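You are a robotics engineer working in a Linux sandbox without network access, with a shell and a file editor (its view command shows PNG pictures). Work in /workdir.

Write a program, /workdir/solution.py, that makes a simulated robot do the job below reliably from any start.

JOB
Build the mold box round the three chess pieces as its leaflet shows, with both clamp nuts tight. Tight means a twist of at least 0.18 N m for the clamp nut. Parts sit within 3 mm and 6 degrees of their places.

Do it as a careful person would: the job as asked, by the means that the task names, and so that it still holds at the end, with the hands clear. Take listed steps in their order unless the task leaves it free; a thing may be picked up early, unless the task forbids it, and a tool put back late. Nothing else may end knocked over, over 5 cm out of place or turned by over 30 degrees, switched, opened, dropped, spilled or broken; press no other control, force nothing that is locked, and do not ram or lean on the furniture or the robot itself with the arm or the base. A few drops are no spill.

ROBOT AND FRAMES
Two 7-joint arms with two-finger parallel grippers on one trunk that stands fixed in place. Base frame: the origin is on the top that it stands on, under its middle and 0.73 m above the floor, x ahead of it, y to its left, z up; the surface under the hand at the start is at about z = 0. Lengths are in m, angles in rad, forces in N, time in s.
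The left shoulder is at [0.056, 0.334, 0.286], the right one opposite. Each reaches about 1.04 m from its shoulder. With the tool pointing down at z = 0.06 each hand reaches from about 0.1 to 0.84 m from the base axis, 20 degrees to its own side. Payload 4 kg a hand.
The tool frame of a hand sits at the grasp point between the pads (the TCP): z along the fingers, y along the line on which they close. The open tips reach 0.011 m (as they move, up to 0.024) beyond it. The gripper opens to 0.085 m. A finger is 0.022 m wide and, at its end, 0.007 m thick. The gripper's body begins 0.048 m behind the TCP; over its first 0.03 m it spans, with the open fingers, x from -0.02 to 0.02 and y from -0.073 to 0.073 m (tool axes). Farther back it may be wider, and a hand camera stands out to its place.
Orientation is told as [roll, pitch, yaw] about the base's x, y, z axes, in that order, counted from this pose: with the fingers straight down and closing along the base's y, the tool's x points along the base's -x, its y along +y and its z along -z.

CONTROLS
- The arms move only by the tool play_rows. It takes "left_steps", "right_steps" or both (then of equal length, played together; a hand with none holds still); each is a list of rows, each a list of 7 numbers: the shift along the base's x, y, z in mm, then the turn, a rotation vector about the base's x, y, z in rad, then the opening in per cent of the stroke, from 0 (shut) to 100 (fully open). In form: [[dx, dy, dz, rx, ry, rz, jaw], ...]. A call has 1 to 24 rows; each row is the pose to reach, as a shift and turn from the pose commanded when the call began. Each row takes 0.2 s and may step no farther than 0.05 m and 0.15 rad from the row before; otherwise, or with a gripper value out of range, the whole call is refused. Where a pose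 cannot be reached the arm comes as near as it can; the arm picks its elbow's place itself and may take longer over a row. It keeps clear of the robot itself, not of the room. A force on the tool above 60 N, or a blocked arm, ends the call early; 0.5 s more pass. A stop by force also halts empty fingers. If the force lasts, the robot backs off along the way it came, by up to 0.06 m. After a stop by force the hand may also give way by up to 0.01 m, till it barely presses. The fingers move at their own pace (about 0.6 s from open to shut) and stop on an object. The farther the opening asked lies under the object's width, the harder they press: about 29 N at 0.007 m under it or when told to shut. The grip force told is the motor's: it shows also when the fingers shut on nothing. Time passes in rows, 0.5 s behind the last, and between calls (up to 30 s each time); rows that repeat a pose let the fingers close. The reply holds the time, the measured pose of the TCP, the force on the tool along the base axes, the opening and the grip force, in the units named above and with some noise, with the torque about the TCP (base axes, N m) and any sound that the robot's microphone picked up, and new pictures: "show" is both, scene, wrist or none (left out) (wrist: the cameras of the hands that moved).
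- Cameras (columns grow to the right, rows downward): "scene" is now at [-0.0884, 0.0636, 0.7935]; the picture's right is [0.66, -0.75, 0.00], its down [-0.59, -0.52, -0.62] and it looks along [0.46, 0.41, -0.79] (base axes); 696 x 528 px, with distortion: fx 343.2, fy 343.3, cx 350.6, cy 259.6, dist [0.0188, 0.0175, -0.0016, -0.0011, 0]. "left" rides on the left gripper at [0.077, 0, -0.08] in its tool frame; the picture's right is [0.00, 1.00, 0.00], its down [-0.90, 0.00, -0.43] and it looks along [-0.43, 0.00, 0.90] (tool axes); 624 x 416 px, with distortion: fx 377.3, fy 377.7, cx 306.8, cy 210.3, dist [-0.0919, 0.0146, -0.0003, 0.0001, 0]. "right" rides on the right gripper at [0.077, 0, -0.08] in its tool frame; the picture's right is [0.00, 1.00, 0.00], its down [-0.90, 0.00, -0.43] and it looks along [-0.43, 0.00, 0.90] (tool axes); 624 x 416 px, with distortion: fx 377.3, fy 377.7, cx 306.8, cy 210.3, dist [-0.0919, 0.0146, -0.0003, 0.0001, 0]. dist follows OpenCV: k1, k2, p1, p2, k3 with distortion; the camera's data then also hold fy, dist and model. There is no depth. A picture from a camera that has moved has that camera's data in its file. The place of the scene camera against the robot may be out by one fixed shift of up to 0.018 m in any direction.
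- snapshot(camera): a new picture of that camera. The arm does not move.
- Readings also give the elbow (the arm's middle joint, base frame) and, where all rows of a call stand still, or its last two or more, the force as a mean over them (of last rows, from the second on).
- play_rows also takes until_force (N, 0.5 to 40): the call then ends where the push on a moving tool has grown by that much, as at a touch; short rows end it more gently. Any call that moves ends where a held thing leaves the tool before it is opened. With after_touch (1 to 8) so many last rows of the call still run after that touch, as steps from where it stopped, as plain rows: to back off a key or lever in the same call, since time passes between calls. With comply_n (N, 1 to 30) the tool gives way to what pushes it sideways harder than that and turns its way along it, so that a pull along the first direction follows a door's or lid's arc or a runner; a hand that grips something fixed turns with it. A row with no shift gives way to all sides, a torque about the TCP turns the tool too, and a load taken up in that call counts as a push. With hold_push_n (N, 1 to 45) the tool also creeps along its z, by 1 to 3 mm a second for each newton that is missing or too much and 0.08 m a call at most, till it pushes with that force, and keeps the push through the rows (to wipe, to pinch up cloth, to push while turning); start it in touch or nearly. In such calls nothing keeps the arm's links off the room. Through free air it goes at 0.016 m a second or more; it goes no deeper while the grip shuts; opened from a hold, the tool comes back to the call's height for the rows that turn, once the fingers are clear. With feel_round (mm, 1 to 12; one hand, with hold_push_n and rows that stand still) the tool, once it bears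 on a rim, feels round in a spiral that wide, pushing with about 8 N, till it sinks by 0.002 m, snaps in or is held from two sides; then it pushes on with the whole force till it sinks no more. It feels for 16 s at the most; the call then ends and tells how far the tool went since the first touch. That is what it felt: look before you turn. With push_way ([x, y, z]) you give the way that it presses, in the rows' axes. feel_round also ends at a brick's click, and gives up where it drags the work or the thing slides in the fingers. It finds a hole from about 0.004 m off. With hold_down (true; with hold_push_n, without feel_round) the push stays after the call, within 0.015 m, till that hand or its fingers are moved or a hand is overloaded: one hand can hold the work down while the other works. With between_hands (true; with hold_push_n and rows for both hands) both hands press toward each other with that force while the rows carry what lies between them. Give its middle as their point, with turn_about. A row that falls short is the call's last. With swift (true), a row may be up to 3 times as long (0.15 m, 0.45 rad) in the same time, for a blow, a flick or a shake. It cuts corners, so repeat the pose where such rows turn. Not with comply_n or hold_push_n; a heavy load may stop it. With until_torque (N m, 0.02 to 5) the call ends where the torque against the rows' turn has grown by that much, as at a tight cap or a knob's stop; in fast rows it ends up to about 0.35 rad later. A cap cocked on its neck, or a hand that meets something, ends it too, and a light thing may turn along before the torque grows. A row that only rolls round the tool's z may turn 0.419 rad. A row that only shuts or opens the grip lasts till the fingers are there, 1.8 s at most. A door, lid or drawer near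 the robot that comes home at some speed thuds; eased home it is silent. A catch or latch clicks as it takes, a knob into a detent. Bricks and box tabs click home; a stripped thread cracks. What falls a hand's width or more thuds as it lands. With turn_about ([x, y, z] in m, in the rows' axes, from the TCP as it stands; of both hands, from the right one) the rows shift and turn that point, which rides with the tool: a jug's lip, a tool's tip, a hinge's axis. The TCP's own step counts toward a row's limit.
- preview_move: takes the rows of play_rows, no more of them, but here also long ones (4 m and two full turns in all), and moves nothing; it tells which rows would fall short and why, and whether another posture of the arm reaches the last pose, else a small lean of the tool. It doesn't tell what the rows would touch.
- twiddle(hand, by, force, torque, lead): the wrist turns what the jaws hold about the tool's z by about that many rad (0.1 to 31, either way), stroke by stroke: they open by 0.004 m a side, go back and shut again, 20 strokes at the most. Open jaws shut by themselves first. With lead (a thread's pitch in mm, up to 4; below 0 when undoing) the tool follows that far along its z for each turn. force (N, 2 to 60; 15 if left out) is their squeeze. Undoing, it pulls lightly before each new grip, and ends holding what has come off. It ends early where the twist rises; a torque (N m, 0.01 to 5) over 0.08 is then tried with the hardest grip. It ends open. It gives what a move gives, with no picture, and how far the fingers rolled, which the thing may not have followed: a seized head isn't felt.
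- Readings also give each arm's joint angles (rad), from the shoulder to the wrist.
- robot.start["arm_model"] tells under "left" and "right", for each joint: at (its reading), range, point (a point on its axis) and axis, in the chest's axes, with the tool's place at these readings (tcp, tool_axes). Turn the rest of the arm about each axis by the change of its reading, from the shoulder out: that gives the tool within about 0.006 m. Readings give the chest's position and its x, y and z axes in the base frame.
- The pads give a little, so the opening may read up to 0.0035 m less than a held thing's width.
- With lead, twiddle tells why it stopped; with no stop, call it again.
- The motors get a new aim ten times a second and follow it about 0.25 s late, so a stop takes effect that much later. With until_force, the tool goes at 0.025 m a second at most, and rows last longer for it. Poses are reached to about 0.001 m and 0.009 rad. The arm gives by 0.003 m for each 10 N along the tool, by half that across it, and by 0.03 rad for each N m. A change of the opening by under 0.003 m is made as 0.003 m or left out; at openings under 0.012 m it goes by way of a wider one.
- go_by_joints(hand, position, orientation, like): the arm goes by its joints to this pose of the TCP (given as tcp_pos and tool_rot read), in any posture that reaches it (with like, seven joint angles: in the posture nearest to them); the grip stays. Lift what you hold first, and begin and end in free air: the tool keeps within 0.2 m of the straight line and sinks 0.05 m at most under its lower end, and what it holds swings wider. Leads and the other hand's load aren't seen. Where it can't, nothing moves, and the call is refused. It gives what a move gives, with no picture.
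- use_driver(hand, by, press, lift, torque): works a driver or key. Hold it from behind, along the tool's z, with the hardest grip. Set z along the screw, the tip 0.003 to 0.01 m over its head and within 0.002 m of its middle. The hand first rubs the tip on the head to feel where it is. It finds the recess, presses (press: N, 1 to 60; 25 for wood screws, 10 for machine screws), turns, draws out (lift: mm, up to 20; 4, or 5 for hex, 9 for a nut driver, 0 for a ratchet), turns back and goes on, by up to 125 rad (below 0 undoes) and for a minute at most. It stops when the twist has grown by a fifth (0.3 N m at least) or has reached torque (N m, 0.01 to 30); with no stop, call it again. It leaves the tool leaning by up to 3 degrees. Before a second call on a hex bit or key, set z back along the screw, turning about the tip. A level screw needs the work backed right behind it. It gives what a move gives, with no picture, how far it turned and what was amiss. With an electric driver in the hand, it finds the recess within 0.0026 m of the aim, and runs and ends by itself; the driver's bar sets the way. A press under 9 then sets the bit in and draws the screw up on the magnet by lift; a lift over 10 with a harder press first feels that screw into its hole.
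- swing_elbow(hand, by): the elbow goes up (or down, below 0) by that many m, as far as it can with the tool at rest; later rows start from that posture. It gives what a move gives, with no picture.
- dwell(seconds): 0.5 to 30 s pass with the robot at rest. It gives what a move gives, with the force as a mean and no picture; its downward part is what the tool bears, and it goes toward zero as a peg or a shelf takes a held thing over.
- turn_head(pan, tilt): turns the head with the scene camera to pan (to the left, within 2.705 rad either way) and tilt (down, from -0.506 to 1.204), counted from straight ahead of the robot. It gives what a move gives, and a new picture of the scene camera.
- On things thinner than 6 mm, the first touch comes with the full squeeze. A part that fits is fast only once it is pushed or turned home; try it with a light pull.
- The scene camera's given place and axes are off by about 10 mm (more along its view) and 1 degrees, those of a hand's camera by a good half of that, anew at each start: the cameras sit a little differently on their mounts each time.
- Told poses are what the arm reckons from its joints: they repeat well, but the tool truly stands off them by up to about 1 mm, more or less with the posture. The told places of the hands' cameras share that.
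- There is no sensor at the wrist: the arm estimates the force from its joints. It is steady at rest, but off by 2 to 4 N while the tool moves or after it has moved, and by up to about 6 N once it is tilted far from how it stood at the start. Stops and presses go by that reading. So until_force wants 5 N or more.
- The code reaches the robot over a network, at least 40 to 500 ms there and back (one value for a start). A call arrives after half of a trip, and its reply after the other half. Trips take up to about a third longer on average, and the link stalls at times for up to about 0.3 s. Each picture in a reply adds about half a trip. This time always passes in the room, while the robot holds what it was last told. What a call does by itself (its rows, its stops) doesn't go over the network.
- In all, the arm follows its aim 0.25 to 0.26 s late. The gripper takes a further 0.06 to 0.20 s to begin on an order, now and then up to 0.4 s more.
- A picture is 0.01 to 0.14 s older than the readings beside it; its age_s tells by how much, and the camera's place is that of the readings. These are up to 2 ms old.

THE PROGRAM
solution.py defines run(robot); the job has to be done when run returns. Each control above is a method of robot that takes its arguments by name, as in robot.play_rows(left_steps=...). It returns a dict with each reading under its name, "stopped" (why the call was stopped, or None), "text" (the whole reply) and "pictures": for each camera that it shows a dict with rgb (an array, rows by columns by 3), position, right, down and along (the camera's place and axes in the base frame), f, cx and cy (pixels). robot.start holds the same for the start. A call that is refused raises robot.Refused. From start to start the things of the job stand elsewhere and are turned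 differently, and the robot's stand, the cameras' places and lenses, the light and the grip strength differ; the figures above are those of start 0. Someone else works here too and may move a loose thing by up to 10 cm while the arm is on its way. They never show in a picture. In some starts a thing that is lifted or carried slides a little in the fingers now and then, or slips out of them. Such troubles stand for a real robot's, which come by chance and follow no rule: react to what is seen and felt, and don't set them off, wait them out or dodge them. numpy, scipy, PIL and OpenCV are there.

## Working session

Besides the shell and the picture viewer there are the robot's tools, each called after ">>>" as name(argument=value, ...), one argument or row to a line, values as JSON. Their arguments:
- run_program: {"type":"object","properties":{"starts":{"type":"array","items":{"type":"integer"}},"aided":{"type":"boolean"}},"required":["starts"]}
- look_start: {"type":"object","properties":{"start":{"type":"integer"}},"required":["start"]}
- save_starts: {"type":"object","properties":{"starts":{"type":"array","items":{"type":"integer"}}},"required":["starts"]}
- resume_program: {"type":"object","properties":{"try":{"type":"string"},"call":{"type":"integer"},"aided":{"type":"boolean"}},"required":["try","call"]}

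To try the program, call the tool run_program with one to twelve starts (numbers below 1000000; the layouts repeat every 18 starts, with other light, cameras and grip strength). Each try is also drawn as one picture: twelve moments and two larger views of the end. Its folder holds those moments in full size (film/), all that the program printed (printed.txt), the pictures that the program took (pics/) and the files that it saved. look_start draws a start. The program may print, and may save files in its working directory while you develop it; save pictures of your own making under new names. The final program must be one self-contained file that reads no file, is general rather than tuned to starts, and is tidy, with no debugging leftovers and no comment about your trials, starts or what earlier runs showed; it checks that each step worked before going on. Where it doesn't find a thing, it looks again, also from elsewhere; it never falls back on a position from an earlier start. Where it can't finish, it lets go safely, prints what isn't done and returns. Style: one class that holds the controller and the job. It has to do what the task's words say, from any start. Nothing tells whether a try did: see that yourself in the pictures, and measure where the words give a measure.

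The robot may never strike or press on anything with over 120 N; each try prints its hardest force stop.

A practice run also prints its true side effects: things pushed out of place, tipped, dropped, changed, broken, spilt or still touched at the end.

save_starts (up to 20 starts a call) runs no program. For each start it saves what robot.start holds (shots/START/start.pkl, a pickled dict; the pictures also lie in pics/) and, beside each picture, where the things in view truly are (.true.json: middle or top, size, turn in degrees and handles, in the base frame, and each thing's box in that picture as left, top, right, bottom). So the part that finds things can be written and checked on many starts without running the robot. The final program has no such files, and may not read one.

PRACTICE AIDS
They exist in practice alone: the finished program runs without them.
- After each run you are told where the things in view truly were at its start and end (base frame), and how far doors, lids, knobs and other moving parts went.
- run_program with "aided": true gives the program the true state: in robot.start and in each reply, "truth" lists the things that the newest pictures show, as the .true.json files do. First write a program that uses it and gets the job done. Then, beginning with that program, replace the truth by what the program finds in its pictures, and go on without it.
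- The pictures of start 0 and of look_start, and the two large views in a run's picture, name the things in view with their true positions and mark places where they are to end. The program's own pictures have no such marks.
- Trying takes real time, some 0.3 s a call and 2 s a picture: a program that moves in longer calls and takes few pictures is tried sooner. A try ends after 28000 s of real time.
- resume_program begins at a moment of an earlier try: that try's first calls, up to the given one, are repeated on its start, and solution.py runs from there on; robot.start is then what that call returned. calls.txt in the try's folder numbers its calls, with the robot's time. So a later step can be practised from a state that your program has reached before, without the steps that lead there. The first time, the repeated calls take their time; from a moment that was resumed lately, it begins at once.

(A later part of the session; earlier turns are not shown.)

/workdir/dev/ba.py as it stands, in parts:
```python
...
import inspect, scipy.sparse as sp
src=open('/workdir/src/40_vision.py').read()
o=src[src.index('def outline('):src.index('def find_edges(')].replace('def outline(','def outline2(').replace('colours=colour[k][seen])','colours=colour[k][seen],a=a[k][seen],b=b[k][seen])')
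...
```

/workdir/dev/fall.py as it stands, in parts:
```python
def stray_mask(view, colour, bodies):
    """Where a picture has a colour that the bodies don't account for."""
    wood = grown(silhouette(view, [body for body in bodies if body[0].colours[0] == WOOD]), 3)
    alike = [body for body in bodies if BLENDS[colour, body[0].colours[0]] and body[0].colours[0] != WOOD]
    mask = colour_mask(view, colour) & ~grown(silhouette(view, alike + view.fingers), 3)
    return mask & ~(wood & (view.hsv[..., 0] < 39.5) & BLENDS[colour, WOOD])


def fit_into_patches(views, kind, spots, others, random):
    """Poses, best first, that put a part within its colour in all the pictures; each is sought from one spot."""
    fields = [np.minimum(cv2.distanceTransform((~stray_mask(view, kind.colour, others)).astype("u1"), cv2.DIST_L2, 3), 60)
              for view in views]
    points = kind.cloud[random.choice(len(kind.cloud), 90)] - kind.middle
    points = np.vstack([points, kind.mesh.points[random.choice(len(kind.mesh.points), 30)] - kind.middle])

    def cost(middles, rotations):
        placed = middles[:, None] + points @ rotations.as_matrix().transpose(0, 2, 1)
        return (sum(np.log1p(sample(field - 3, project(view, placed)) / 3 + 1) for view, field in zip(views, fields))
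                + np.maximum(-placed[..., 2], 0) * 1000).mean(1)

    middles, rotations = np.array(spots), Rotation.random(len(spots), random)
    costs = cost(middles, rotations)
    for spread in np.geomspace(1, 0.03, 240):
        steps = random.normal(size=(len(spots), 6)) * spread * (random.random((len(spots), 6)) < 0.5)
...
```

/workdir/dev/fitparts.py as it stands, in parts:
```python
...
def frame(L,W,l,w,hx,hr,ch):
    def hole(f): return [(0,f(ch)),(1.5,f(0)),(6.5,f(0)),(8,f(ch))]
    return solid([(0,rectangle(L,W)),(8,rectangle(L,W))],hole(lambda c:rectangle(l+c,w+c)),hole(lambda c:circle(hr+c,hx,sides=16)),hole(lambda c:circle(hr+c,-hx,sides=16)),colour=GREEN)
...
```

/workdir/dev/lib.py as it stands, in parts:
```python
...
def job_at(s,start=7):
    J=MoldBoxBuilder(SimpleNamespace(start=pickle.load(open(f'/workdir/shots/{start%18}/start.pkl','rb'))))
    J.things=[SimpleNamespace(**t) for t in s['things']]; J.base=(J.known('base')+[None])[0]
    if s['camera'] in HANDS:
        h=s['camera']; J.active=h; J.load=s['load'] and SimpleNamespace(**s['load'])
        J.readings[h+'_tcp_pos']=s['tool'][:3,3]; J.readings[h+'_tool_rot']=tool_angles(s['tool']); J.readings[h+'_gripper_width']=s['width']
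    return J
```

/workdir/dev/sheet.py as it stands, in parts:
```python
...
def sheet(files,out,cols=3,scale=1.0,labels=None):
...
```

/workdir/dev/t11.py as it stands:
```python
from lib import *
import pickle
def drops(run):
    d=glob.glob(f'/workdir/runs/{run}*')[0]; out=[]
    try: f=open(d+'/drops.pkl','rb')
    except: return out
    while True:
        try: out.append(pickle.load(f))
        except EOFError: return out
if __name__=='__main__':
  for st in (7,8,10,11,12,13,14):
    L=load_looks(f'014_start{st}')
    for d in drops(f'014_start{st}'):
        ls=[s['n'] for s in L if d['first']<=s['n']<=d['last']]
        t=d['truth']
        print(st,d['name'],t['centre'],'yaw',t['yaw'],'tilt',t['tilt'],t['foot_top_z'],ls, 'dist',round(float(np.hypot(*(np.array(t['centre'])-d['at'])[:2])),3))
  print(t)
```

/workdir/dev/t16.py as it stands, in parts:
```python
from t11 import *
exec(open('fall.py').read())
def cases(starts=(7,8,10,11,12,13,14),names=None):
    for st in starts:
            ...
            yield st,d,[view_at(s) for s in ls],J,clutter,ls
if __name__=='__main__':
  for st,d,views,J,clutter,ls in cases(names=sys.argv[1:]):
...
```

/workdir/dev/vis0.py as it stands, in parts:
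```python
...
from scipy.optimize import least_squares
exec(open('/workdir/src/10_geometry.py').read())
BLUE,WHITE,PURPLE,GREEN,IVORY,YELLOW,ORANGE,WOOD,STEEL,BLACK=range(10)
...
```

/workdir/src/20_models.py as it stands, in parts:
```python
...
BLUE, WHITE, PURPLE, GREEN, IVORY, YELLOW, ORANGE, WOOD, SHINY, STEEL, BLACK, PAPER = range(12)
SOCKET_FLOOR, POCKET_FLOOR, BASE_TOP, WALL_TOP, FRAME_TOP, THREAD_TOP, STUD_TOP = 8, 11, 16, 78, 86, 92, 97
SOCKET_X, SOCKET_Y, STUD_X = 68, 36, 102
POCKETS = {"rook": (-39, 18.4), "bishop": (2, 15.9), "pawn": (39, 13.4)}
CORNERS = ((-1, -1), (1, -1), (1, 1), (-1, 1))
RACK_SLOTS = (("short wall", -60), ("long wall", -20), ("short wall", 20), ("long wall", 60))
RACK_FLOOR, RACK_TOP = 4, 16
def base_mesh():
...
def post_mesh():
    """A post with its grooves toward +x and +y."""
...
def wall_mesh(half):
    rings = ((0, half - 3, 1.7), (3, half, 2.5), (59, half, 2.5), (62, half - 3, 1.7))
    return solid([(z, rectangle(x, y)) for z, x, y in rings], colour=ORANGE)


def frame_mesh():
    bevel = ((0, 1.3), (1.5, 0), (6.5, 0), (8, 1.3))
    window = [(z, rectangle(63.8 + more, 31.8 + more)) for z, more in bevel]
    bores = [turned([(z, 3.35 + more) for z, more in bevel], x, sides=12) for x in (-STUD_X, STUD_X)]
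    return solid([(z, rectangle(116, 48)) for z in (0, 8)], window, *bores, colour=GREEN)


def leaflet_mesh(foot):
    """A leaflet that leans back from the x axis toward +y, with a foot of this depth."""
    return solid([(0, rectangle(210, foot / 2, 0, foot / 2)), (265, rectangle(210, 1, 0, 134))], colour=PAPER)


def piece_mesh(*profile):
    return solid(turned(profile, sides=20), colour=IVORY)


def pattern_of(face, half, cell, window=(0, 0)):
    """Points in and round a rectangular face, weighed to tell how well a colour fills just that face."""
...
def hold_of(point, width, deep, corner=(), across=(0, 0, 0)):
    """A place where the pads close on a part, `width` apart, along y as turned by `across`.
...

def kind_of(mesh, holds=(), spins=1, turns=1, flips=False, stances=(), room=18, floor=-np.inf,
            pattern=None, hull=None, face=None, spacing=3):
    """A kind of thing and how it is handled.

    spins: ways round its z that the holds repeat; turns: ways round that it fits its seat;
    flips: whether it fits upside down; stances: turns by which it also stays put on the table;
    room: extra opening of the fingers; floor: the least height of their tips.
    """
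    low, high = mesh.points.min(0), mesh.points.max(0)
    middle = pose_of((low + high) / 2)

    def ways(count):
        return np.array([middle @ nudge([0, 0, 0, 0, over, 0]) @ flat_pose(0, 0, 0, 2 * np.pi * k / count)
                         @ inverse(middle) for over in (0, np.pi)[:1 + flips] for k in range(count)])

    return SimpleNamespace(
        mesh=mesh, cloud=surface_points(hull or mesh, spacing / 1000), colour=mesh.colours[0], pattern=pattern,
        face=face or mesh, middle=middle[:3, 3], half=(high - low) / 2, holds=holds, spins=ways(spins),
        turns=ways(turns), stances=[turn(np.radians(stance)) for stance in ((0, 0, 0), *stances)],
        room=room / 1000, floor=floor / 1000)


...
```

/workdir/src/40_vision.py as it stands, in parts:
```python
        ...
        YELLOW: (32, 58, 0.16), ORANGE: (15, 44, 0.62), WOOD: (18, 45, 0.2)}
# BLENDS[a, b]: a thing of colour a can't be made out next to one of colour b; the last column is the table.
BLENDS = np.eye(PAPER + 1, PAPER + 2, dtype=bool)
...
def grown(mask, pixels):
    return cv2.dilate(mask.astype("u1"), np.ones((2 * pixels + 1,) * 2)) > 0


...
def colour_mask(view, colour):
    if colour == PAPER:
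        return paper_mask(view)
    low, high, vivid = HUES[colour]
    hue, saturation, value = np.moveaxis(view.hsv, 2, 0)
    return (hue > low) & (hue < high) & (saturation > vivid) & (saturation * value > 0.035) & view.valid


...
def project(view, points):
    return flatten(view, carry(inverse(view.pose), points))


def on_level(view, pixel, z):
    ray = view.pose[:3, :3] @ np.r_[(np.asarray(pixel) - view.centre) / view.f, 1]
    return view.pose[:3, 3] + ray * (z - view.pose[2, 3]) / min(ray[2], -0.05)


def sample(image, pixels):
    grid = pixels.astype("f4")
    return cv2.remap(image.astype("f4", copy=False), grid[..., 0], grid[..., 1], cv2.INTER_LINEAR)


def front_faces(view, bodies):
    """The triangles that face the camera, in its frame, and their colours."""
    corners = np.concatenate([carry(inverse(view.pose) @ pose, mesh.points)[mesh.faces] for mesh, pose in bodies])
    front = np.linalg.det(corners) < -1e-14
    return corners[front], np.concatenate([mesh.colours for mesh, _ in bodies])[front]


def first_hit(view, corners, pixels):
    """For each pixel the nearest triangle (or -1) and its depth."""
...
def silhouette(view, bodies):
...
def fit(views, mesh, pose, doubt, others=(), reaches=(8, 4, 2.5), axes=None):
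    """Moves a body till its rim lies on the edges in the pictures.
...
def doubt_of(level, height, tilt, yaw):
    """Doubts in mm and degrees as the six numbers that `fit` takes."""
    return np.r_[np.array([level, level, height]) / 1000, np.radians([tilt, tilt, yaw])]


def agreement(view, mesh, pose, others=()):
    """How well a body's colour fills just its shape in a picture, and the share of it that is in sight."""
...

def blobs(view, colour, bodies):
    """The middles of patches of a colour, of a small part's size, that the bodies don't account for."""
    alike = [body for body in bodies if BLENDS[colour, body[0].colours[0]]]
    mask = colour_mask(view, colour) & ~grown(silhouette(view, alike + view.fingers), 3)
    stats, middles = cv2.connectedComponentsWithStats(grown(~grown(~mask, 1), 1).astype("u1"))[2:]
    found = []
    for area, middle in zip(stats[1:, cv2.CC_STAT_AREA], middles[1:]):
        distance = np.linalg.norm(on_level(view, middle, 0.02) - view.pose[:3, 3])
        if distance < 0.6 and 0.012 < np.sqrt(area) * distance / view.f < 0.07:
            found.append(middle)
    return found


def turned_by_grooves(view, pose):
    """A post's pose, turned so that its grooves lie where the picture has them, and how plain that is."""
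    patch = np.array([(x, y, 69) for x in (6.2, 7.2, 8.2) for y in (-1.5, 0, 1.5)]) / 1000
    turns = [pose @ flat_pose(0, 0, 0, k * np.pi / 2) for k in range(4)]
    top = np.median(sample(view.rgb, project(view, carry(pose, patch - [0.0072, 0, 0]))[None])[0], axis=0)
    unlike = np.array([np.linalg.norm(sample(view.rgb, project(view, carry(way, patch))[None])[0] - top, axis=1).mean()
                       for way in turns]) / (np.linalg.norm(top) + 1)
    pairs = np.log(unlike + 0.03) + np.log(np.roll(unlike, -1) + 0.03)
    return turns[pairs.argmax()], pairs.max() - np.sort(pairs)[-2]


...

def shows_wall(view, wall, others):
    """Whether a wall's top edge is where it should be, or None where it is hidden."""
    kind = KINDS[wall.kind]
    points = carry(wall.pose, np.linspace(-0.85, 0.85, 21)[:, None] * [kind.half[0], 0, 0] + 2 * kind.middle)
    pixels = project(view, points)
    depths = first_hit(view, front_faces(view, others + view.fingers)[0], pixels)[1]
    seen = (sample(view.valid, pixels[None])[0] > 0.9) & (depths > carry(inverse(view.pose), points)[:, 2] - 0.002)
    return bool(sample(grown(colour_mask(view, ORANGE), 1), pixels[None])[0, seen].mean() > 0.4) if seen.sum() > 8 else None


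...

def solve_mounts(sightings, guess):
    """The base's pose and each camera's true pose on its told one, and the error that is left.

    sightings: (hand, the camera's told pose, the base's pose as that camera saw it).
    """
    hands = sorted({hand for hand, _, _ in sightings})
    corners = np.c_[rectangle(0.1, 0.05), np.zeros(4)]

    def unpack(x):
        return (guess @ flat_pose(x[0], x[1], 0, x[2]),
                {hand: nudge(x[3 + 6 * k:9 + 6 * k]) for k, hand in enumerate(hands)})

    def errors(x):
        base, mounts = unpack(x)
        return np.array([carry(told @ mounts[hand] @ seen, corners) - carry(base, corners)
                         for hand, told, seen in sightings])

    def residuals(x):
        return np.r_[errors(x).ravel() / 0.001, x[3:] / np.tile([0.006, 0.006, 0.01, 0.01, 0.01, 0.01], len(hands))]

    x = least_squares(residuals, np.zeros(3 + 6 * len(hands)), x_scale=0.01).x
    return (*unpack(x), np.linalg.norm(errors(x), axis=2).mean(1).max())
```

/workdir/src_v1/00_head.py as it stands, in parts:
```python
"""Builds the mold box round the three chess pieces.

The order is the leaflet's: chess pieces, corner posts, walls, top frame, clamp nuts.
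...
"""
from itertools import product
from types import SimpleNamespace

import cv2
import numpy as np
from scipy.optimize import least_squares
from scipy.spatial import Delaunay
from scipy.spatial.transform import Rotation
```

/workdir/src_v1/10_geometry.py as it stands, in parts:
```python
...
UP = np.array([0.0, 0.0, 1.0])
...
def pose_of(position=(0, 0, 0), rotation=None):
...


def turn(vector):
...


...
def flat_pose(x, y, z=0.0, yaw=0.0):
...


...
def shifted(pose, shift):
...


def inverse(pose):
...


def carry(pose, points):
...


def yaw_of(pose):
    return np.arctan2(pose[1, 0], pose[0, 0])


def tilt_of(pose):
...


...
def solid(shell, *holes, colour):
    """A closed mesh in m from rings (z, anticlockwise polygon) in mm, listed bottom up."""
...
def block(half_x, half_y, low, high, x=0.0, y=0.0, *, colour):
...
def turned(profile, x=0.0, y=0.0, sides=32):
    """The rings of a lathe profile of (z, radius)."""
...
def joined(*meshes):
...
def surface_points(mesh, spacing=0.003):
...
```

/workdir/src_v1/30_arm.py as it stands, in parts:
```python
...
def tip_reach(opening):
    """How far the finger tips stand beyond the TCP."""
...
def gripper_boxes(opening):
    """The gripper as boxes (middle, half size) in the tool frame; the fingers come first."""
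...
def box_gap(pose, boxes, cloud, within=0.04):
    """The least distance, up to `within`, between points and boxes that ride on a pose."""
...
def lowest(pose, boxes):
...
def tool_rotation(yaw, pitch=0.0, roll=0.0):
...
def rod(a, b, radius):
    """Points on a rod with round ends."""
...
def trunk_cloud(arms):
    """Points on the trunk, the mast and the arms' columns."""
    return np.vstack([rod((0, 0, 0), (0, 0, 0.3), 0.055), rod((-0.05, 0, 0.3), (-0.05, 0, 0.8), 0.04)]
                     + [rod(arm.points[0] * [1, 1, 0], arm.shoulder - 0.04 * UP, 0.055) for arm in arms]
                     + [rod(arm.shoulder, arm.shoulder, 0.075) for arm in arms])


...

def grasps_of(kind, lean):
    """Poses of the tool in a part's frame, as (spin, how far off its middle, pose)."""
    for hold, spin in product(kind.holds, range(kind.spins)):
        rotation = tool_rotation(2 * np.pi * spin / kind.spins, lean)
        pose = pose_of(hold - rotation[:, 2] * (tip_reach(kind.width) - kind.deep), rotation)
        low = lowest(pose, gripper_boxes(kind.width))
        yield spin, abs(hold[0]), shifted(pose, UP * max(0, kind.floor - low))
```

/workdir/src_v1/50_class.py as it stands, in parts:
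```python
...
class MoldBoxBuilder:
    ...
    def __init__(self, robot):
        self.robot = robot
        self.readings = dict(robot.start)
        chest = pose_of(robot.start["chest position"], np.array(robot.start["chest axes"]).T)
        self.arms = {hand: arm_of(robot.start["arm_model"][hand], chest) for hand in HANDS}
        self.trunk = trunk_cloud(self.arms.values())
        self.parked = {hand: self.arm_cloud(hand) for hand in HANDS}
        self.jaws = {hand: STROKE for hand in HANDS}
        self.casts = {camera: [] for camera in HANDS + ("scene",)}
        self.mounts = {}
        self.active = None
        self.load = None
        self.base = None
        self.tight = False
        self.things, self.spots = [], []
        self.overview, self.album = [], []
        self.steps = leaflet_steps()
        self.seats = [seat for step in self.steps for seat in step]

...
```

```bash
cd /workdir; python3 - <<'EOF'
import re
p='src/20_models.py'; s=open(p).read()
a=s.index('def kind_of('); 
new='''def kind_of(mesh, holds=(), spins=1, turns=1, flip=None, stances=(), room=18, floor=-np.inf,
            pattern=None, hull=None, face=None, spacing=3):
    """A kind of thing and how it is handled.

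    spins: ways round its z that the holds repeat; turns: ways round that it fits its seat;
    flip: a level axis about which it may be turned over; stances: other turns in which it stays put;
    room: extra opening of the fingers; floor: the least height of their tips;
    hull: the room that it may take; face: the rim that is plain to see from above.
    """
    low, high = mesh.points.min(0), mesh.points.max(0)
    middle = (low + high) / 2
    sides = [np.eye(4)] + ([turned_over(np.eye(4), middle, flip)] if flip else [])

    def ways(count):
        return np.array([side @ flat_pose(0, 0, 0, 2 * np.pi * k / count) for side in sides for k in range(count)])

    return SimpleNamespace(
        mesh=mesh, cloud=surface_points(hull or mesh, spacing / 1000), colour=mesh.colours[0], pattern=pattern,
        face=face or mesh, middle=middle, half=(high - low) / 2, box=(middle[None], (high - low)[None] / 2),
        holds=holds, spins=ways(spins), turns=ways(turns), room=room / 1000, floor=floor / 1000,
        stances=[turn(np.radians(stance)) for stance in ((0, 0, 0), *stances)])


def piece_kind(mesh, height, width, **more):
    return kind_of(mesh, [hold_of((0, 0, height), width, [11], [5.5])], ROUND, ROUND, stances=[(0, 100, 0)], **more)


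def wall_kind(half, deep, edges):
    """A wall is held by its faces; one that lies flat is taken by two of its edges."""
    holds = [hold_of((0, 0, 54), 5, [deep])] + [hold_of(point, width, [], [3, 1.4], across)
                                                for point, width, across in edges]
    return kind_of(wall_mesh(half), holds, 2, 2, (0, 1, 0), [(0, 90, 0), (90, 0, 0)])


def ring_mesh(z, outer, inner):
    return solid(*(turned([(z - 0.1, radius), (z + 0.1, radius)], sides=24) for radius in (outer, inner)), colour=SHINY)


ROUND = 24
ROOK_STEM = ((0, 18), (7, 18), (8, 17), (12, 10.8), (36, 9.5), (36.2, 13.5))
NUT_BORE = ((0, 4), (1.5, 3), (12.5, 3), (14, 4))
NUT_BODY, NUT_BOSS = (0, 0, 0.009), ring_mesh(0.1, 7, 3.8)
LEAFLET_FACE = pose_of((0, 0.067, 0.1325), turn((np.arctan2(265, 134), 0, 0)))
KINDS = {
    "base": kind_of(base_mesh(), spacing=4, pattern=pattern_of(flat_pose(0, 0, BASE_TOP / 1000), (118, 54), (6, 6))),
    "rack": kind_of(block(72, 75.5, 0, RACK_TOP, colour=WOOD), spacing=5,
                    pattern=pattern_of(flat_pose(0, 0, RACK_TOP / 1000), (72, 75), (6, 6))),
    "rest": kind_of(block(112, 48, 0, 5, colour=WOOD), spacing=5),
    "leaflet": kind_of(leaflet_mesh(2), hull=leaflet_mesh(193), spacing=12,
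                       pattern=pattern_of(LEAFLET_FACE, (210, 148), (12, 24))),
    "rook": piece_kind(piece_mesh(*ROOK_STEM, (44, 13.5), (47, 12)), 41, 27, face=joined(
        piece_mesh(*ROOK_STEM, (40, 13.5)), solid(turned([(40, 14), (49, 14)]), colour=BLACK))),
    "bishop": piece_kind(piece_mesh((0, 15.5), (7, 15.5), (8, 14.5), (12, 9.6), (33.2, 4.8), (33.4, 8.9),
                                    (35, 8.9), (35.2, 4.5), (40.6, 8.4), (43.6, 8.4), (55, 1.8)), 37, 18),
    "pawn": piece_kind(piece_mesh((0, 13), (7, 13), (8, 12), (12, 8.4), (27.2, 4.4), (27.4, 8.9), (29, 8.9),
                                  (29.2, 4), (31.8, 6.6), (34.7, 7.8), (38.1, 7.8), (41, 6.6), (43.2, 4.2),
                                  (44.4, 1.4)), 31, 18),
    "post": kind_of(post_mesh(), [hold_of((0, 0, 57), 20, [12], [5.5]), hold_of((0, 0, 40), 20, [], [5.5])],
                    4, 1, (1, 1, 0)),
    "long wall": wall_kind(62.5, 9, [((x, 0, 31), 62, (90, 0, 0)) for x in (0, -25, 25)]),
    "short wall": wall_kind(30.5, 6, [((0, 0, z), 61, (0, 0, 90)) for z in (36, 46)]
                            + [((x, 0, 31), 62, (90, 0, 0)) for x in (0, 15)]),
    "frame": kind_of(frame_mesh(), [hold_of((x, 40, 4), 16, [7], [5.5, 3]) for x in (0, -22, 22, -40, 40)],
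                     2, 2, (0, 1, 0), room=16, floor=-5,
                     pattern=pattern_of(flat_pose(0, 0, 0.02), (116, 48), (5, 5), (64, 32))),
    "nut": kind_of(solid(turned([(0, 7), (4, 7), (4.1, 13), (14, 13)], sides=24), turned(NUT_BORE, sides=12),
                         colour=YELLOW), [hold_of(np.multiply(NUT_BODY, 1000), 26, [4.5], [5.5, 3])], ROUND, ROUND,
                   stances=[(0, 90, 0)], room=16, face=ring_mesh(13.9, 12.9, 3.8)),
}
SMALL_PARTS = {PURPLE: ("post",), IVORY: ("rook", "bishop", "pawn", "nut")}
PARTS = {**SMALL_PARTS, ORANGE: ("short wall", "long wall"), GREEN: ("frame",)}


def thing_of(kind, pose, astray=False):
    """A thing in the room. `seen_from` is the distance of the look that placed it; a part astray has fallen over."""
    return SimpleNamespace(kind=kind, pose=pose, astray=astray, seen_from=np.inf, sure=False, doubts=0)


def body_of(thing):
    return KINDS[thing.kind].mesh, thing.pose


def face_of(part):
    return KINDS[part.kind].mesh if part.astray else KINDS[part.kind].face


def middle_of(thing):
    return carry(thing.pose, KINDS[thing.kind].middle)


def height_of(kind, pose):
    """The heights of a kind's lowest and highest points at a pose."""
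    heights = carry(pose, kind.mesh.points)[:, 2]
    return heights.min(), heights.max()


def resting(kind, rotation, at):
    """The pose at which a kind, turned so, rests with its middle over a point."""
    pose = pose_of(-rotation @ kind.middle, rotation)
    return shifted(pose, np.asarray(at) - UP * height_of(kind, pose)[0])


def grounded(kind, pose):
    """The pose put down on the table where it nearly touches that."""
    low = height_of(kind, pose)[0]
    return shifted(pose, -UP * low) if low < 0.002 else pose


def place_of(kind, holder, pose, depth=0.0, stop=0.0, astray=False):
    """A place for a part, at a pose on a holder. It meets its guide `depth` above that and slides in to `stop`."""
    return SimpleNamespace(kind=kind, holder=holder, pose=pose, depth=depth, stop=stop, astray=astray, part=None)


def pose_at(place):
    return place.holder.pose @ place.pose


def leaflet_seats(base):
    """The places on the mold base, in the order of the leaflet's steps."""
    def seat(kind, x, y, z, quarter_turns, mouth, stop=None):
        return place_of(kind, base, flat_pose(x / 1000, y / 1000, z / 1000, quarter_turns * np.pi / 2),
                        (mouth - z) / 1000, ((stop or z) - z) / 1000)

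    return ([seat(kind, x, 0, POCKET_FLOOR, 0, BASE_TOP) for kind, (x, _) in POCKETS.items()]
            + [seat("post", a * SOCKET_X, b * SOCKET_Y, SOCKET_FLOOR, k, BASE_TOP) for k, (a, b) in enumerate(CORNERS)]
            + [seat("short wall", x, 0, BASE_TOP, 1, WALL_TOP - 1) for x in (-SOCKET_X, SOCKET_X)]
            + [seat("long wall", 0, y, BASE_TOP, 0, WALL_TOP - 1) for y in (-SOCKET_Y, SOCKET_Y)]
            + [seat("frame", 0, 0, WALL_TOP, 0, STUD_TOP)]
            + [seat("nut", x, 0, FRAME_TOP, 0, STUD_TOP, THREAD_TOP) for x in (-STUD_X, STUD_X)])


def rack_places(rack, name, stance):
    """The slots of the rack that take a wall in this stance."""
    kind = KINDS[name]
    return [place_of(name, rack, resting(kind, stance, (0, y / 1000, RACK_FLOOR / 1000)),
                     (RACK_TOP - RACK_FLOOR) / 1000, astray=stance[2, 2] < 0.9)
            for other, y in RACK_SLOTS if np.abs(stance[0]) @ kind.half < KINDS[other].half[0] + 0.001]
'''
s=s[:a]+new
open(p,'w').write(s)

p='src/10_geometry.py'; s=open(p).read()
s=s.replace('''def yaw_of(pose):''','''def turned_over(pose, point, axis, angle=np.pi):
    """A pose turned about an axis through a point, both in its own frame."""
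    rotation = turn(angle * np.asarray(axis) / np.linalg.norm(axis))
    return pose @ pose_of(point - rotation @ point, rotation)


def levelled(pose, z=None):
    return flat_pose(*pose[:2, 3], pose[2, 3] if z is None else z, yaw_of(pose))


def yaw_of(pose):''')
open(p,'w').write(s)

p='src/30_arm.py'; s=open(p).read()
a=s.index('def grasps_of(')
s=s[:a]+'''@cache
def grasps_of(name):
    """All ways to hold a kind: the tool's poses in its frame, the widths held, how poor each is, and the boxes."""
    kind, found = KINDS[name], {}
    for hold, roll, flip in product(kind.holds, np.radians(np.arange(0, 360, 10)), (0, np.pi)):
        rotation, boxes = hold.across @ tool_rotation(0, roll) @ turn((0, 0, flip)), gripper_boxes(hold.width)
        for depth, side in hold.bites:
            pose = pose_of(hold.point - rotation @ (side, 0, tip_reach(hold.width) - depth), rotation)
            if box_gap(pose, boxes, kind.cloud) > -0.0012 and lowest(pose, boxes) > kind.floor:
                poor = 8 * abs(hold.point[0]) + (0.75 - 80 * depth if side else 0)
                for spun in kind.spins @ pose:
                    found[(spun.round(4) + 0.0).tobytes()] = (spun, hold.width, poor, *boxes)
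    poses, widths, poor, middles, halves = map(np.array, zip(*found.values()))
    return SimpleNamespace(poses=poses, widths=widths, poor=poor, middles=middles, halves=halves)


def leans_of(grasps, pose, floor, most_lean, most_cant):
    """For a part at a pose: how far the tool leans in each grasp, and infinite where it would be too low or too flat.

    The cant is the slope of the line on which the fingers close.
    """
    rows = pose[2] @ grasps.poses
    lows = (grasps.middles @ rows[:, :3, None] - grasps.halves @ np.abs(rows[:, :3, None]))[..., 0] + rows[:, 3:]
    lean, cant = np.arccos(np.clip(-rows[:, 2], -1, 1)), np.abs(rows[:, 1])
    fine = (lean < most_lean) & (cant < most_cant) & (lows[:, :4].min(1) > floor + 0.0004) & (lows[:, 4:].min(1) > 0.006)
    return np.where(fine, lean + 2 * cant, np.inf)
'''
s=s.replace('''+ [rod(arm.points[0] * [1, 1, 0], arm.shoulder - 0.04 * UP, 0.055) for arm in arms]
                     + [rod(arm.shoulder, arm.shoulder, 0.075) for arm in arms])''','''+ [rod(arm.points[0] * [1, 1, 0], arm.shoulder, 0.077) for arm in arms])''')
open(p,'w').write(s)

p='src/00_head.py'; s=open(p).read()
s=s.replace("from itertools import product","from functools import cache\nfrom itertools import product").replace("import Delaunay","import Delaunay, KDTree")
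open(p,'w').write(s)
EOF
cat > /tmp/t.py <<'EOF'
import time,glob
exec(''.join(open(f).read() for f in sorted(glob.glob('/workdir/src/[0-3]*.py'))))
for n in KINDS:
    if KINDS[n].holds:
        t=time.time(); g=grasps_of(n); l=leans_of(g,np.eye(4) if n not in('frame',) else flat_pose(0,0,0.012),0,1.08,0.1)
        print(n,len(g.poses),round(time.time()-t,2),np.isfinite(l).sum(),sorted(set(np.degrees(l[np.isfinite(l)&(g.poor<0.01)]).round())))
EOF
python3 /tmp/t.py
```

```text
rook 2098 0.14 874 [np.float64(0.0), np.float64(10.0), np.float64(20.0), np.float64(30.0), np.float64(40.0), np.float64(50.0), np.float64(60.0)]
bishop 2050 0.11 874 [np.float64(0.0), np.float64(10.0), np.float64(20.0), np.float64(30.0), np.float64(40.0), np.float64(50.0), np.float64(60.0)]
pawn 2002 0.1 826 [np.float64(0.0), np.float64(10.0), np.float64(20.0), np.float64(30.0), np.float64(40.0), np.float64(50.0), np.float64(60.0)]
post 1392 0.21 408 [np.float64(0.0), np.float64(10.0), np.float64(20.0), np.float64(30.0), np.float64(40.0), np.float64(50.0), np.float64(60.0)]
long wall 792 1.32 26 [np.float64(0.0), np.float64(10.0), np.float64(20.0), np.float64(30.0), np.float64(40.0), np.float64(50.0), np.float64(60.0)]
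short wall 2144 0.93 390 [np.float64(0.0), np.float64(10.0), np.float64(20.0), np.float64(30.0), np.float64(40.0), np.float64(50.0), np.float64(60.0)]
frame 1192 4.86 596 [np.float64(0.0), np.float64(10.0)]
nut 4339 0.11 778 [np.float64(0.0), np.float64(10.0), np.float64(20.0)]
```

```bash
cd /workdir; python3 - <<'EOF'
p='src/40_vision.py'; s=open(p).read()
a=s.index('def blobs('); b=s.index('def turned_by_grooves(')
s=s[:a]+'''def stray_mask(view, colour, bodies):
    """Where a picture has a colour that the bodies don't account for."""
    wood = [body for body in bodies if body[0].colours[0] == WOOD]
    alike = [body for body in bodies if BLENDS[colour, body[0].colours[0]] and body[0].colours[0] != WOOD]
    mask = colour_mask(view, colour) & ~grown(silhouette(view, alike + view.fingers), 3)
    if BLENDS[colour, WOOD]:
        mask &= ~grown(silhouette(view, wood), 3) | (view.hsv[..., 0] > WOOD_HUE)
    return mask


def blobs(view, colour, bodies):
    """The middles of patches of a colour, of a part's size, that the bodies don't account for."""
    mask = grown(~grown(~stray_mask(view, colour, bodies), 1), 1)
    stats, middles = cv2.connectedComponentsWithStats(mask.astype("u1"))[2:]
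    found = []
    for area, middle in zip(stats[1:, cv2.CC_STAT_AREA], middles[1:]):
        distance = np.linalg.norm(on_level(view, middle, 0.02) - view.pose[:3, 3])
        if distance < 0.6 and 0.012 < np.sqrt(area) * distance / view.f < (0.07 if colour in SMALL_PARTS else 0.16):
            found.append(middle)
    return found


'''+s[b:]
s=s.replace('''# BLENDS[a, b]''','''WOOD_HUE = 39.5         # up to this hue, what lies on wood can't be told from it
# BLENDS[a, b]''')
a=s.index('def shows_wall('); b=s.index('def solve_mounts(')
s=s[:a]+'''def fit_into_patches(views, kind, spots, others):
    """A few unlike poses that put a part within its colour in all the pictures, sought at random from some spots."""
    random = np.random.default_rng(len(others))
    fields = [cv2.distanceTransform((~stray_mask(view, kind.colour, others)).astype("u1"), cv2.DIST_L2, 3).clip(0, 60)
              for view in views]
    points = np.vstack([random.choice(kind.cloud, 90), random.choice(kind.mesh.points, 30)]) - kind.middle

    def cost(middles, rotations):
        placed = middles[:, None] + points @ rotations.as_matrix().transpose(0, 2, 1)
        outside = sum(np.log(sample(field - 60, project(view, placed)) / 3 + 21) for view, field in zip(views, fields))
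        return (outside + 1000 * np.maximum(-placed[..., 2], 0)).mean(1)

    middles, rotations = spots + random.normal(0, 0.005, spots.shape), Rotation.random(len(spots), random)
    costs = cost(middles, rotations)
    for spread in np.geomspace(1, 0.03, 240):
        steps = random.normal(0, spread, (len(spots), 6)) * (random.random((len(spots), 6)) < 0.5)
        trial = middles + 0.02 * steps[:, :3], Rotation.from_rotvec(0.6 * steps[:, 3:]) * rotations
        new = cost(*trial)
        better = new < costs
        if better.any():
            middles[better], rotations[better], costs[better] = trial[0][better], trial[1][better], new[better]
    poses = []
    for k in np.argsort(costs):
        pose = pose_of(middles[k], rotations[k].as_matrix()) @ pose_of(-kind.middle)
        if len(poses) < 3 and all(mismatch(kind, pose, other) > 0.005 for other in poses):
            poses.append(pose)
    return poses


def mismatch(kind, a, b):
    """How far a part's corners at one pose are from those at another, whichever way round it is counted."""
    corners = kind.middle + kind.half * np.array(list(product((-1, 1), repeat=3)))
    return min(np.linalg.norm(carry(a @ way, corners) - carry(b, corners), axis=1).mean() for way in kind.spins)


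def nut_side_up(views, pose, others):
    """A flat nut's pose, with its boss up only where the pictures show the boss's rim."""
    upright = resting(KINDS["nut"], np.eye(3), carry(pose, NUT_BODY) - NUT_BODY + [0, 0, 0])
    upright = fit(views, KINDS["nut"].face, upright, doubt_of(2, 2, 0.1, 0.1), others).pose
    over = turned_over(upright, NUT_BODY, (1, 0, 0))
    supports = [fit([view], NUT_BOSS, over, doubt_of(0.8, 0.8, 0.3, 0.3), others, (3, 2.5)).support for view in views]
    return over if np.mean(supports) > 0.45 else upright


def make_out(views, names, spots, others, guesses=()):
    """The part that best explains a patch seen from several sides, however it lies, as (kind, pose), or None."""
    others = [body for body in others if body[0].colours[0] != PAPER]
    options = []
    for name in names:
        kind = KINDS[name]
        poses = fit_into_patches(views, kind, spots, others)
        poses += [turned_over(poses[0], kind.middle, (0, 1, 0), angle) for angle in (np.pi / 2, np.pi)]
        for pose in poses + list(guesses):
            for doubt, reaches in ((doubt_of(4, 4, 8, 8), (8, 4)), (doubt_of(2, 2, 4, 4), (4, 2.5))):
                result = fit(views, kind.mesh, pose, doubt, others, reaches, pose_of(carry(pose, kind.middle)))
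                pose = result.pose
            filled = np.mean([agreement(view, kind.mesh, pose, others)[0] for view in views])
            if result.support > 0.4 and result.count > 60 and filled > 0.4 and height_of(kind, pose)[0] > -0.004:
                options.append((filled - result.miss, name, pose))
    if not options:
        return None
    name, pose = max(options, key=lambda option: option[0])[1:]
    if name == "nut" and abs(pose[2, 2]) > 0.95:
        pose = nut_side_up(views, pose, others)
    return name, grounded(KINDS[name], pose)


def shows_wall(view, wall, others):
    """Whether a wall's top edge is where it should be, or None where it is hidden."""
    kind = KINDS[wall.kind]
    points = carry(wall.pose, np.linspace(-0.85, 0.85, 21)[:, None] * [kind.half[0], 0, 0] + 2 * kind.middle)
    pixels, depths = project(view, points), carry(inverse(view.pose), points)[:, 2]
    seen = first_hit(view, front_faces(view, others + view.fingers)[0], pixels)[1] > depths - 0.002
    seen &= sample(view.valid, pixels[None])[0] > 0.9
    if seen.sum() < 9:
        return None
    orange = grown(colour_mask(view, ORANGE), int(np.ceil(0.0012 * view.f / depths[seen].mean())))
    return bool(sample(orange, pixels[None])[0, seen].mean() > 0.4)


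def shows_part(view, part, others):
    """Whether a picture from close above bears out a loose part's pose, which is refined by it."""
    if "wall" in part.kind and not part.astray:
        return shows_wall(view, part, others) is not False
    result = fit([view], face_of(part), part.pose, doubt_of(1.2, 0.3, 0.1, 1), others, (6, 3, 2.5),
                 pose_of(middle_of(part)))
    if result.support > 0.6:
        part.pose = grounded(KINDS[part.kind], result.pose)
    return result.support > (0.3 if part.astray else 0.4) or result.count < 30


def fit_rack(views, pose, others):
    """The rack and the walls in it, or nothing. Of its four ways round, one has the walls on the orange."""
    options = []
    for k in range(4):
        rack = pose @ flat_pose(0, 0, 0, k * np.pi / 2)
        for reaches in ((10, 5), (4, 2.5)):
            walls = [thing_of(kind, rack @ flat_pose(0, y / 1000, RACK_FLOOR / 1000)) for kind, y in RACK_SLOTS]
            bodies = [body_of(wall) for wall in walls]
            result = fit(views, KINDS["rack"].mesh, rack, doubt_of(8, 0.3, 0.1, 4), others + bodies, reaches)
            rack = result.pose
        if result.support > 0.5:
            matches = sum((silhouette(view, bodies) * (2 * colour_mask(view, ORANGE) - 1) * view.valid).sum()
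                          for view in views)
            options.append((matches, [thing_of("rack", levelled(rack, 0))] + walls))
    return max(options, key=lambda option: option[0], default=(0, []))[1]


def fit_frame(views, pose, others):
    kind = KINDS["frame"]
    result = fit(views, kind.mesh, shifted(pose, 0.012 * UP), doubt_of(8, 5, 6, 4), others, (12, 8, 4, 2.5))
    return [thing_of("frame", grounded(kind, result.pose))] if result.support > 0.5 else []


'''+s[b:]
s=s.replace(" - NUT_BODY + [0, 0, 0])"," - NUT_BODY)")
open(p,'w').write(s)
EOF
cd dev; python3 - <<'EOF'
s=open('lib.py').read()
s=s.replace("""    J.things=[SimpleNamespace(**t) for t in s['things']];""","""    J.things=[SimpleNamespace(**{'astray':False,'doubts':0,**t}) for t in s['things']];""")
s=s.replace("J.load=s['load'] and SimpleNamespace(**s['load'])","J.load=s['load'] and SimpleNamespace(**{'astray':False,**s['load']})")
open('lib.py','w').write(s)
s=open('t16.py').read()
s=s.replace("exec(open('fall.py').read())\n","")
s=s[:s.index("if __name__")]
open('t16.py','w').write(s)
EOF
cat > t23.py <<'EOF'
from t16 import *
for st,d,views,J,clutter,ls in cases(starts=[int(a) for a in sys.argv[1].split(',')],names=sys.argv[2:]):
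    t=d['truth']; kind=KINDS[d['name']]; t0=time.time()
    colour=IVORY if kind.colour==YELLOW else kind.colour
    px=project(views[0],np.array(t['centre']))
    spots=np.array([on_level(views[0],px,z) for z in np.linspace(0,0.07,64)])
    r=make_out(views,PARTS[colour],spots,J.bodies())
    if r: name,p=r; out=f"{name} {np.round(1000*(carry(p,KINDS[name].middle)-t['centre']),1)} tilt {np.degrees(tilt_of(p)):.0f} yaw {np.degrees(yaw_of(p)):.0f}"
    else: out='NONE'
    print(st,d['name'],'clutter'*bool(clutter),'tilt',t['tilt'],'yaw',t['yaw'],'->',out,'' if r and r[0]==d['name'] else '<<<<<<',round(time.time()-t0,1),flush=True)
EOF
cp ../src/50_class.py /tmp/old_class.py; sed -i 's/self.steps = leaflet_steps()/self.steps = []/' ../src/50_class.py
(python3 t23.py 7,8,10 > /tmp/a.txt 2>&1 &) ; python3 t23.py 11,12,13,14 > /tmp/b.txt 2>&1; sleep 5; cat /tmp/a.txt /tmp/b.txt
```

```text
7 short wall  tilt 73 yaw -1.0 -> short wall [-0.3 -0.2  0.2] tilt 72 yaw -2  3.0
7 long wall clutter tilt 71 yaw 0.0 -> long wall [0.5 1.3 2. ] tilt 113 yaw -0  3.0
7 post  tilt 90 yaw -8.0 -> post [ 0.4 -0.2  0.1] tilt 90 yaw -47  1.2
7 rook  tilt 96 yaw 165.0 -> rook [-0.6 -0.4  0.8] tilt 94 yaw 158  7.0
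7 bishop  tilt 101 yaw -92.0 -> bishop [-1.2 -0.5 -0.6] tilt 101 yaw 75  6.8
7 pawn  tilt 0 yaw 146.0 -> pawn [-0.1 -0.5  1.8] tilt 0 yaw 63  7.7
7 nut  tilt 180 yaw 120.0 -> NONE <<<<<< 4.9
7 long wall  tilt 90 yaw 94.0 -> long wall [-0.1  0.6  0.4] tilt 89 yaw 93  2.3
7 short wall clutter tilt 71 yaw -5.0 -> long wall [ 5.3 48.9  8.3] tilt 90 yaw 89 <<<<<< 2.3
7 post  tilt 70 yaw 172.0 -> post [-0.5  0.  -0.3] tilt 110 yaw -101  1.0
8 long wall  tilt 99 yaw -40.0 -> long wall [-0.2  0.7  0.3] tilt 81 yaw 140  4.3
8 post  tilt 90 yaw -80.0 -> post [ 0.  -0.8  0.3] tilt 90 yaw 96  0.9
8 rook  tilt 96 yaw -75.0 -> rook [0.8 0.2 0.4] tilt 98 yaw -84  6.2
8 pawn  tilt 100 yaw -68.0 -> pawn [ 0.3 -0.7  0.4] tilt 99 yaw 95  7.3
8 nut  tilt 0 yaw 104.0 -> nut [-1.5 -0.2  1.7] tilt 48 yaw 9  6.1
8 long wall  tilt 0 yaw 0.0 -> long wall [ 0.4  0.8 -0.1] tilt 0 yaw -0  2.3
10 short wall  tilt 90 yaw 1.0 -> short wall [ 0.5 -1.8  0.8] tilt 89 yaw 2  3.8
10 long wall  tilt 90 yaw 9.0 -> long wall [0.3 0.1 0.1] tilt 91 yaw 9  2.9
10 post  tilt 85 yaw 91.0 -> post [-0.9 -0.7 -0.5] tilt 85 yaw 95  3.7
10 rook  tilt 0 yaw 43.0 -> rook [-0.8  0.1 -1.1] tilt 1 yaw -153  8.0
10 bishop clutter tilt 101 yaw -78.0 -> bishop [ 0.3 -0.7 -0.4] tilt 102 yaw 96  7.1
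10 pawn  tilt 63 yaw 157.0 -> NONE <<<<<< 7.0
10 nut clutter tilt 90 yaw 20.0 -> NONE <<<<<< 7.2
10 long wall clutter tilt 90 yaw -28.0 -> NONE <<<<<< 2.9
10 short wall clutter tilt 90 yaw 1.0 -> short wall [-0.9 -0.3 -1.9] tilt 89 yaw -179  3.5
10 post  tilt 90 yaw 27.0 -> post [-0.9 -0.2  0.2] tilt 90 yaw -71  0.8
11 short wall  tilt 92 yaw 6.0 -> short wall [ 1.6  0.  -0.1] tilt 88 yaw 6  2.7
11 long wall  tilt 108 yaw -68.0 -> long wall [1.3 1.2 0.1] tilt 108 yaw -68  2.7
11 rook  tilt 97 yaw -70.0 -> rook [-0.4 -0.2  0.4] tilt 96 yaw -55  8.4
11 nut  tilt 0 yaw -53.0 -> NONE <<<<<< 6.0
11 long wall clutter tilt 90 yaw 0.0 -> NONE <<<<<< 5.3
11 short wall  tilt 90 yaw -1.0 -> short wall [-0.   0.4 -0.2] tilt 90 yaw -1  5.0
12 short wall  tilt 93 yaw 21.0 -> short wall [ 0.2 -1.4  0.3] tilt 92 yaw 21  2.6
12 long wall  tilt 90 yaw -96.0 -> long wall [-0.6 -0.6 -0.3] tilt 90 yaw 84  2.5
12 post  tilt 90 yaw 167.0 -> post [-0.5 -0.1  0.5] tilt 89 yaw 8  0.9
12 rook  tilt 97 yaw 123.0 -> rook [ 0.2  0.1 -0.1] tilt 97 yaw 107  5.8
12 bishop clutter tilt 101 yaw 132.0 -> bishop [-1.1 -0.8  0.6] tilt 100 yaw 136  7.0
12 pawn  tilt 100 yaw -67.0 -> pawn [-0.3 -0.4  0.4] tilt 100 yaw -49  10.5
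12 long wall  tilt 0 yaw 0.0 -> NONE <<<<<< 2.1
12 short wall clutter tilt 0 yaw 0.0 -> NONE <<<<<< 1.4
12 post clutter tilt 90 yaw -173.0 -> NONE <<<<<< 1.0
13 short wall  tilt 0 yaw 0.0 -> long wall [ 0.3 39.8 -0.8] tilt 0 yaw 0 <<<<<< 3.1
13 long wall clutter tilt 0 yaw 0.0 -> long wall [ 0.4 -0.4 -1. ] tilt 180 yaw 0  2.3
13 post  tilt 90 yaw -2.0 -> post [ 0.3 -0.8  0.1] tilt 90 yaw -2  2.1
13 rook  tilt 0 yaw 31.0 -> rook [ 0.6 -0.  -1.4] tilt 0 yaw -26  9.8
13 bishop  tilt 101 yaw -145.0 -> bishop [-0.1  0.7 -0.3] tilt 102 yaw 55  7.3
13 nut clutter tilt 0 yaw 92.0 -> nut [0.7 0.3 3.9] tilt 161 yaw 153  10.5
13 short wall  tilt 90 yaw 87.0 -> short wall [ 0.2 -0.3 -0.1] tilt 91 yaw -93  5.0
13 post  tilt 86 yaw -20.0 -> post [ 0.1  0.7 -1.2] tilt 94 yaw -20  0.9
14 short wall  tilt 90 yaw 1.0 -> short wall [-0.   1.2 -0.6] tilt 90 yaw -178  3.6
14 long wall  tilt 109 yaw -1.0 -> long wall [-0.6  0.5  1.2] tilt 111 yaw -1  4.2
14 post  tilt 90 yaw -100.0 -> post [0.1 0.6 0.2] tilt 90 yaw 61  0.9
14 rook  tilt 0 yaw 27.0 -> bishop [ 3.5 -1.1  7.5] tilt 9 yaw -42 <<<<<< 3.8
14 bishop  tilt 101 yaw 24.0 -> bishop [ 0.1 -0.7  0.1] tilt 99 yaw 170  4.5
14 pawn  tilt 100 yaw 35.0 -> pawn [ 0.5 -0.7  0.6] tilt 99 yaw -146  3.6
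14 nut clutter tilt 72 yaw 144.0 -> NONE <<<<<< 3.5
14 long wall  tilt 7 yaw 0.0 -> long wall [-0.6 -0.   0.2] tilt 173 yaw 0  1.7
14 post  tilt 90 yaw 87.0 -> post [1.1 0.6 0.2] tilt 90 yaw 87  0.8
```

```bash
cd /workdir/dev; cat > t24.py <<'EOF'
from t16 import *
ims=[];labs=[]
want=[(7,'nut'),(8,'nut'),(10,'nut'),(11,'nut'),(13,'nut'),(14,'nut'),(10,'pawn'),(14,'rook')]
for st0,nm in want:
  for st,d,views,J,clutter,ls in cases((st0,),names=[nm]):
    t=d['truth']
    for v,s in zip(views[1:],ls[1:]):
        c=project(v,np.array(t['centre'])); im=np.clip(v.rgb[...,::-1],0,255).astype('u1'); sc=2.0
        m=stray_mask(v,KINDS[nm].colour,J.bodies())
        A=np.array([[sc,0,130-c[0]*sc],[0,sc,130-c[1]*sc]])
        im=cv2.warpAffine(im,A,(260,260),flags=cv2.INTER_CUBIC); m=cv2.warpAffine(m.astype('u1'),A,(260,260))>0
        im[m&grown(~m,1)]=(255,0,255)
        ims.append(im); labs.append(f"{st} {nm} t{t['tilt']}")
sheet(ims,'/workdir/v/drops.jpg',6,1,labs)
EOF
python3 t24.py
```

```text
(no output)
```

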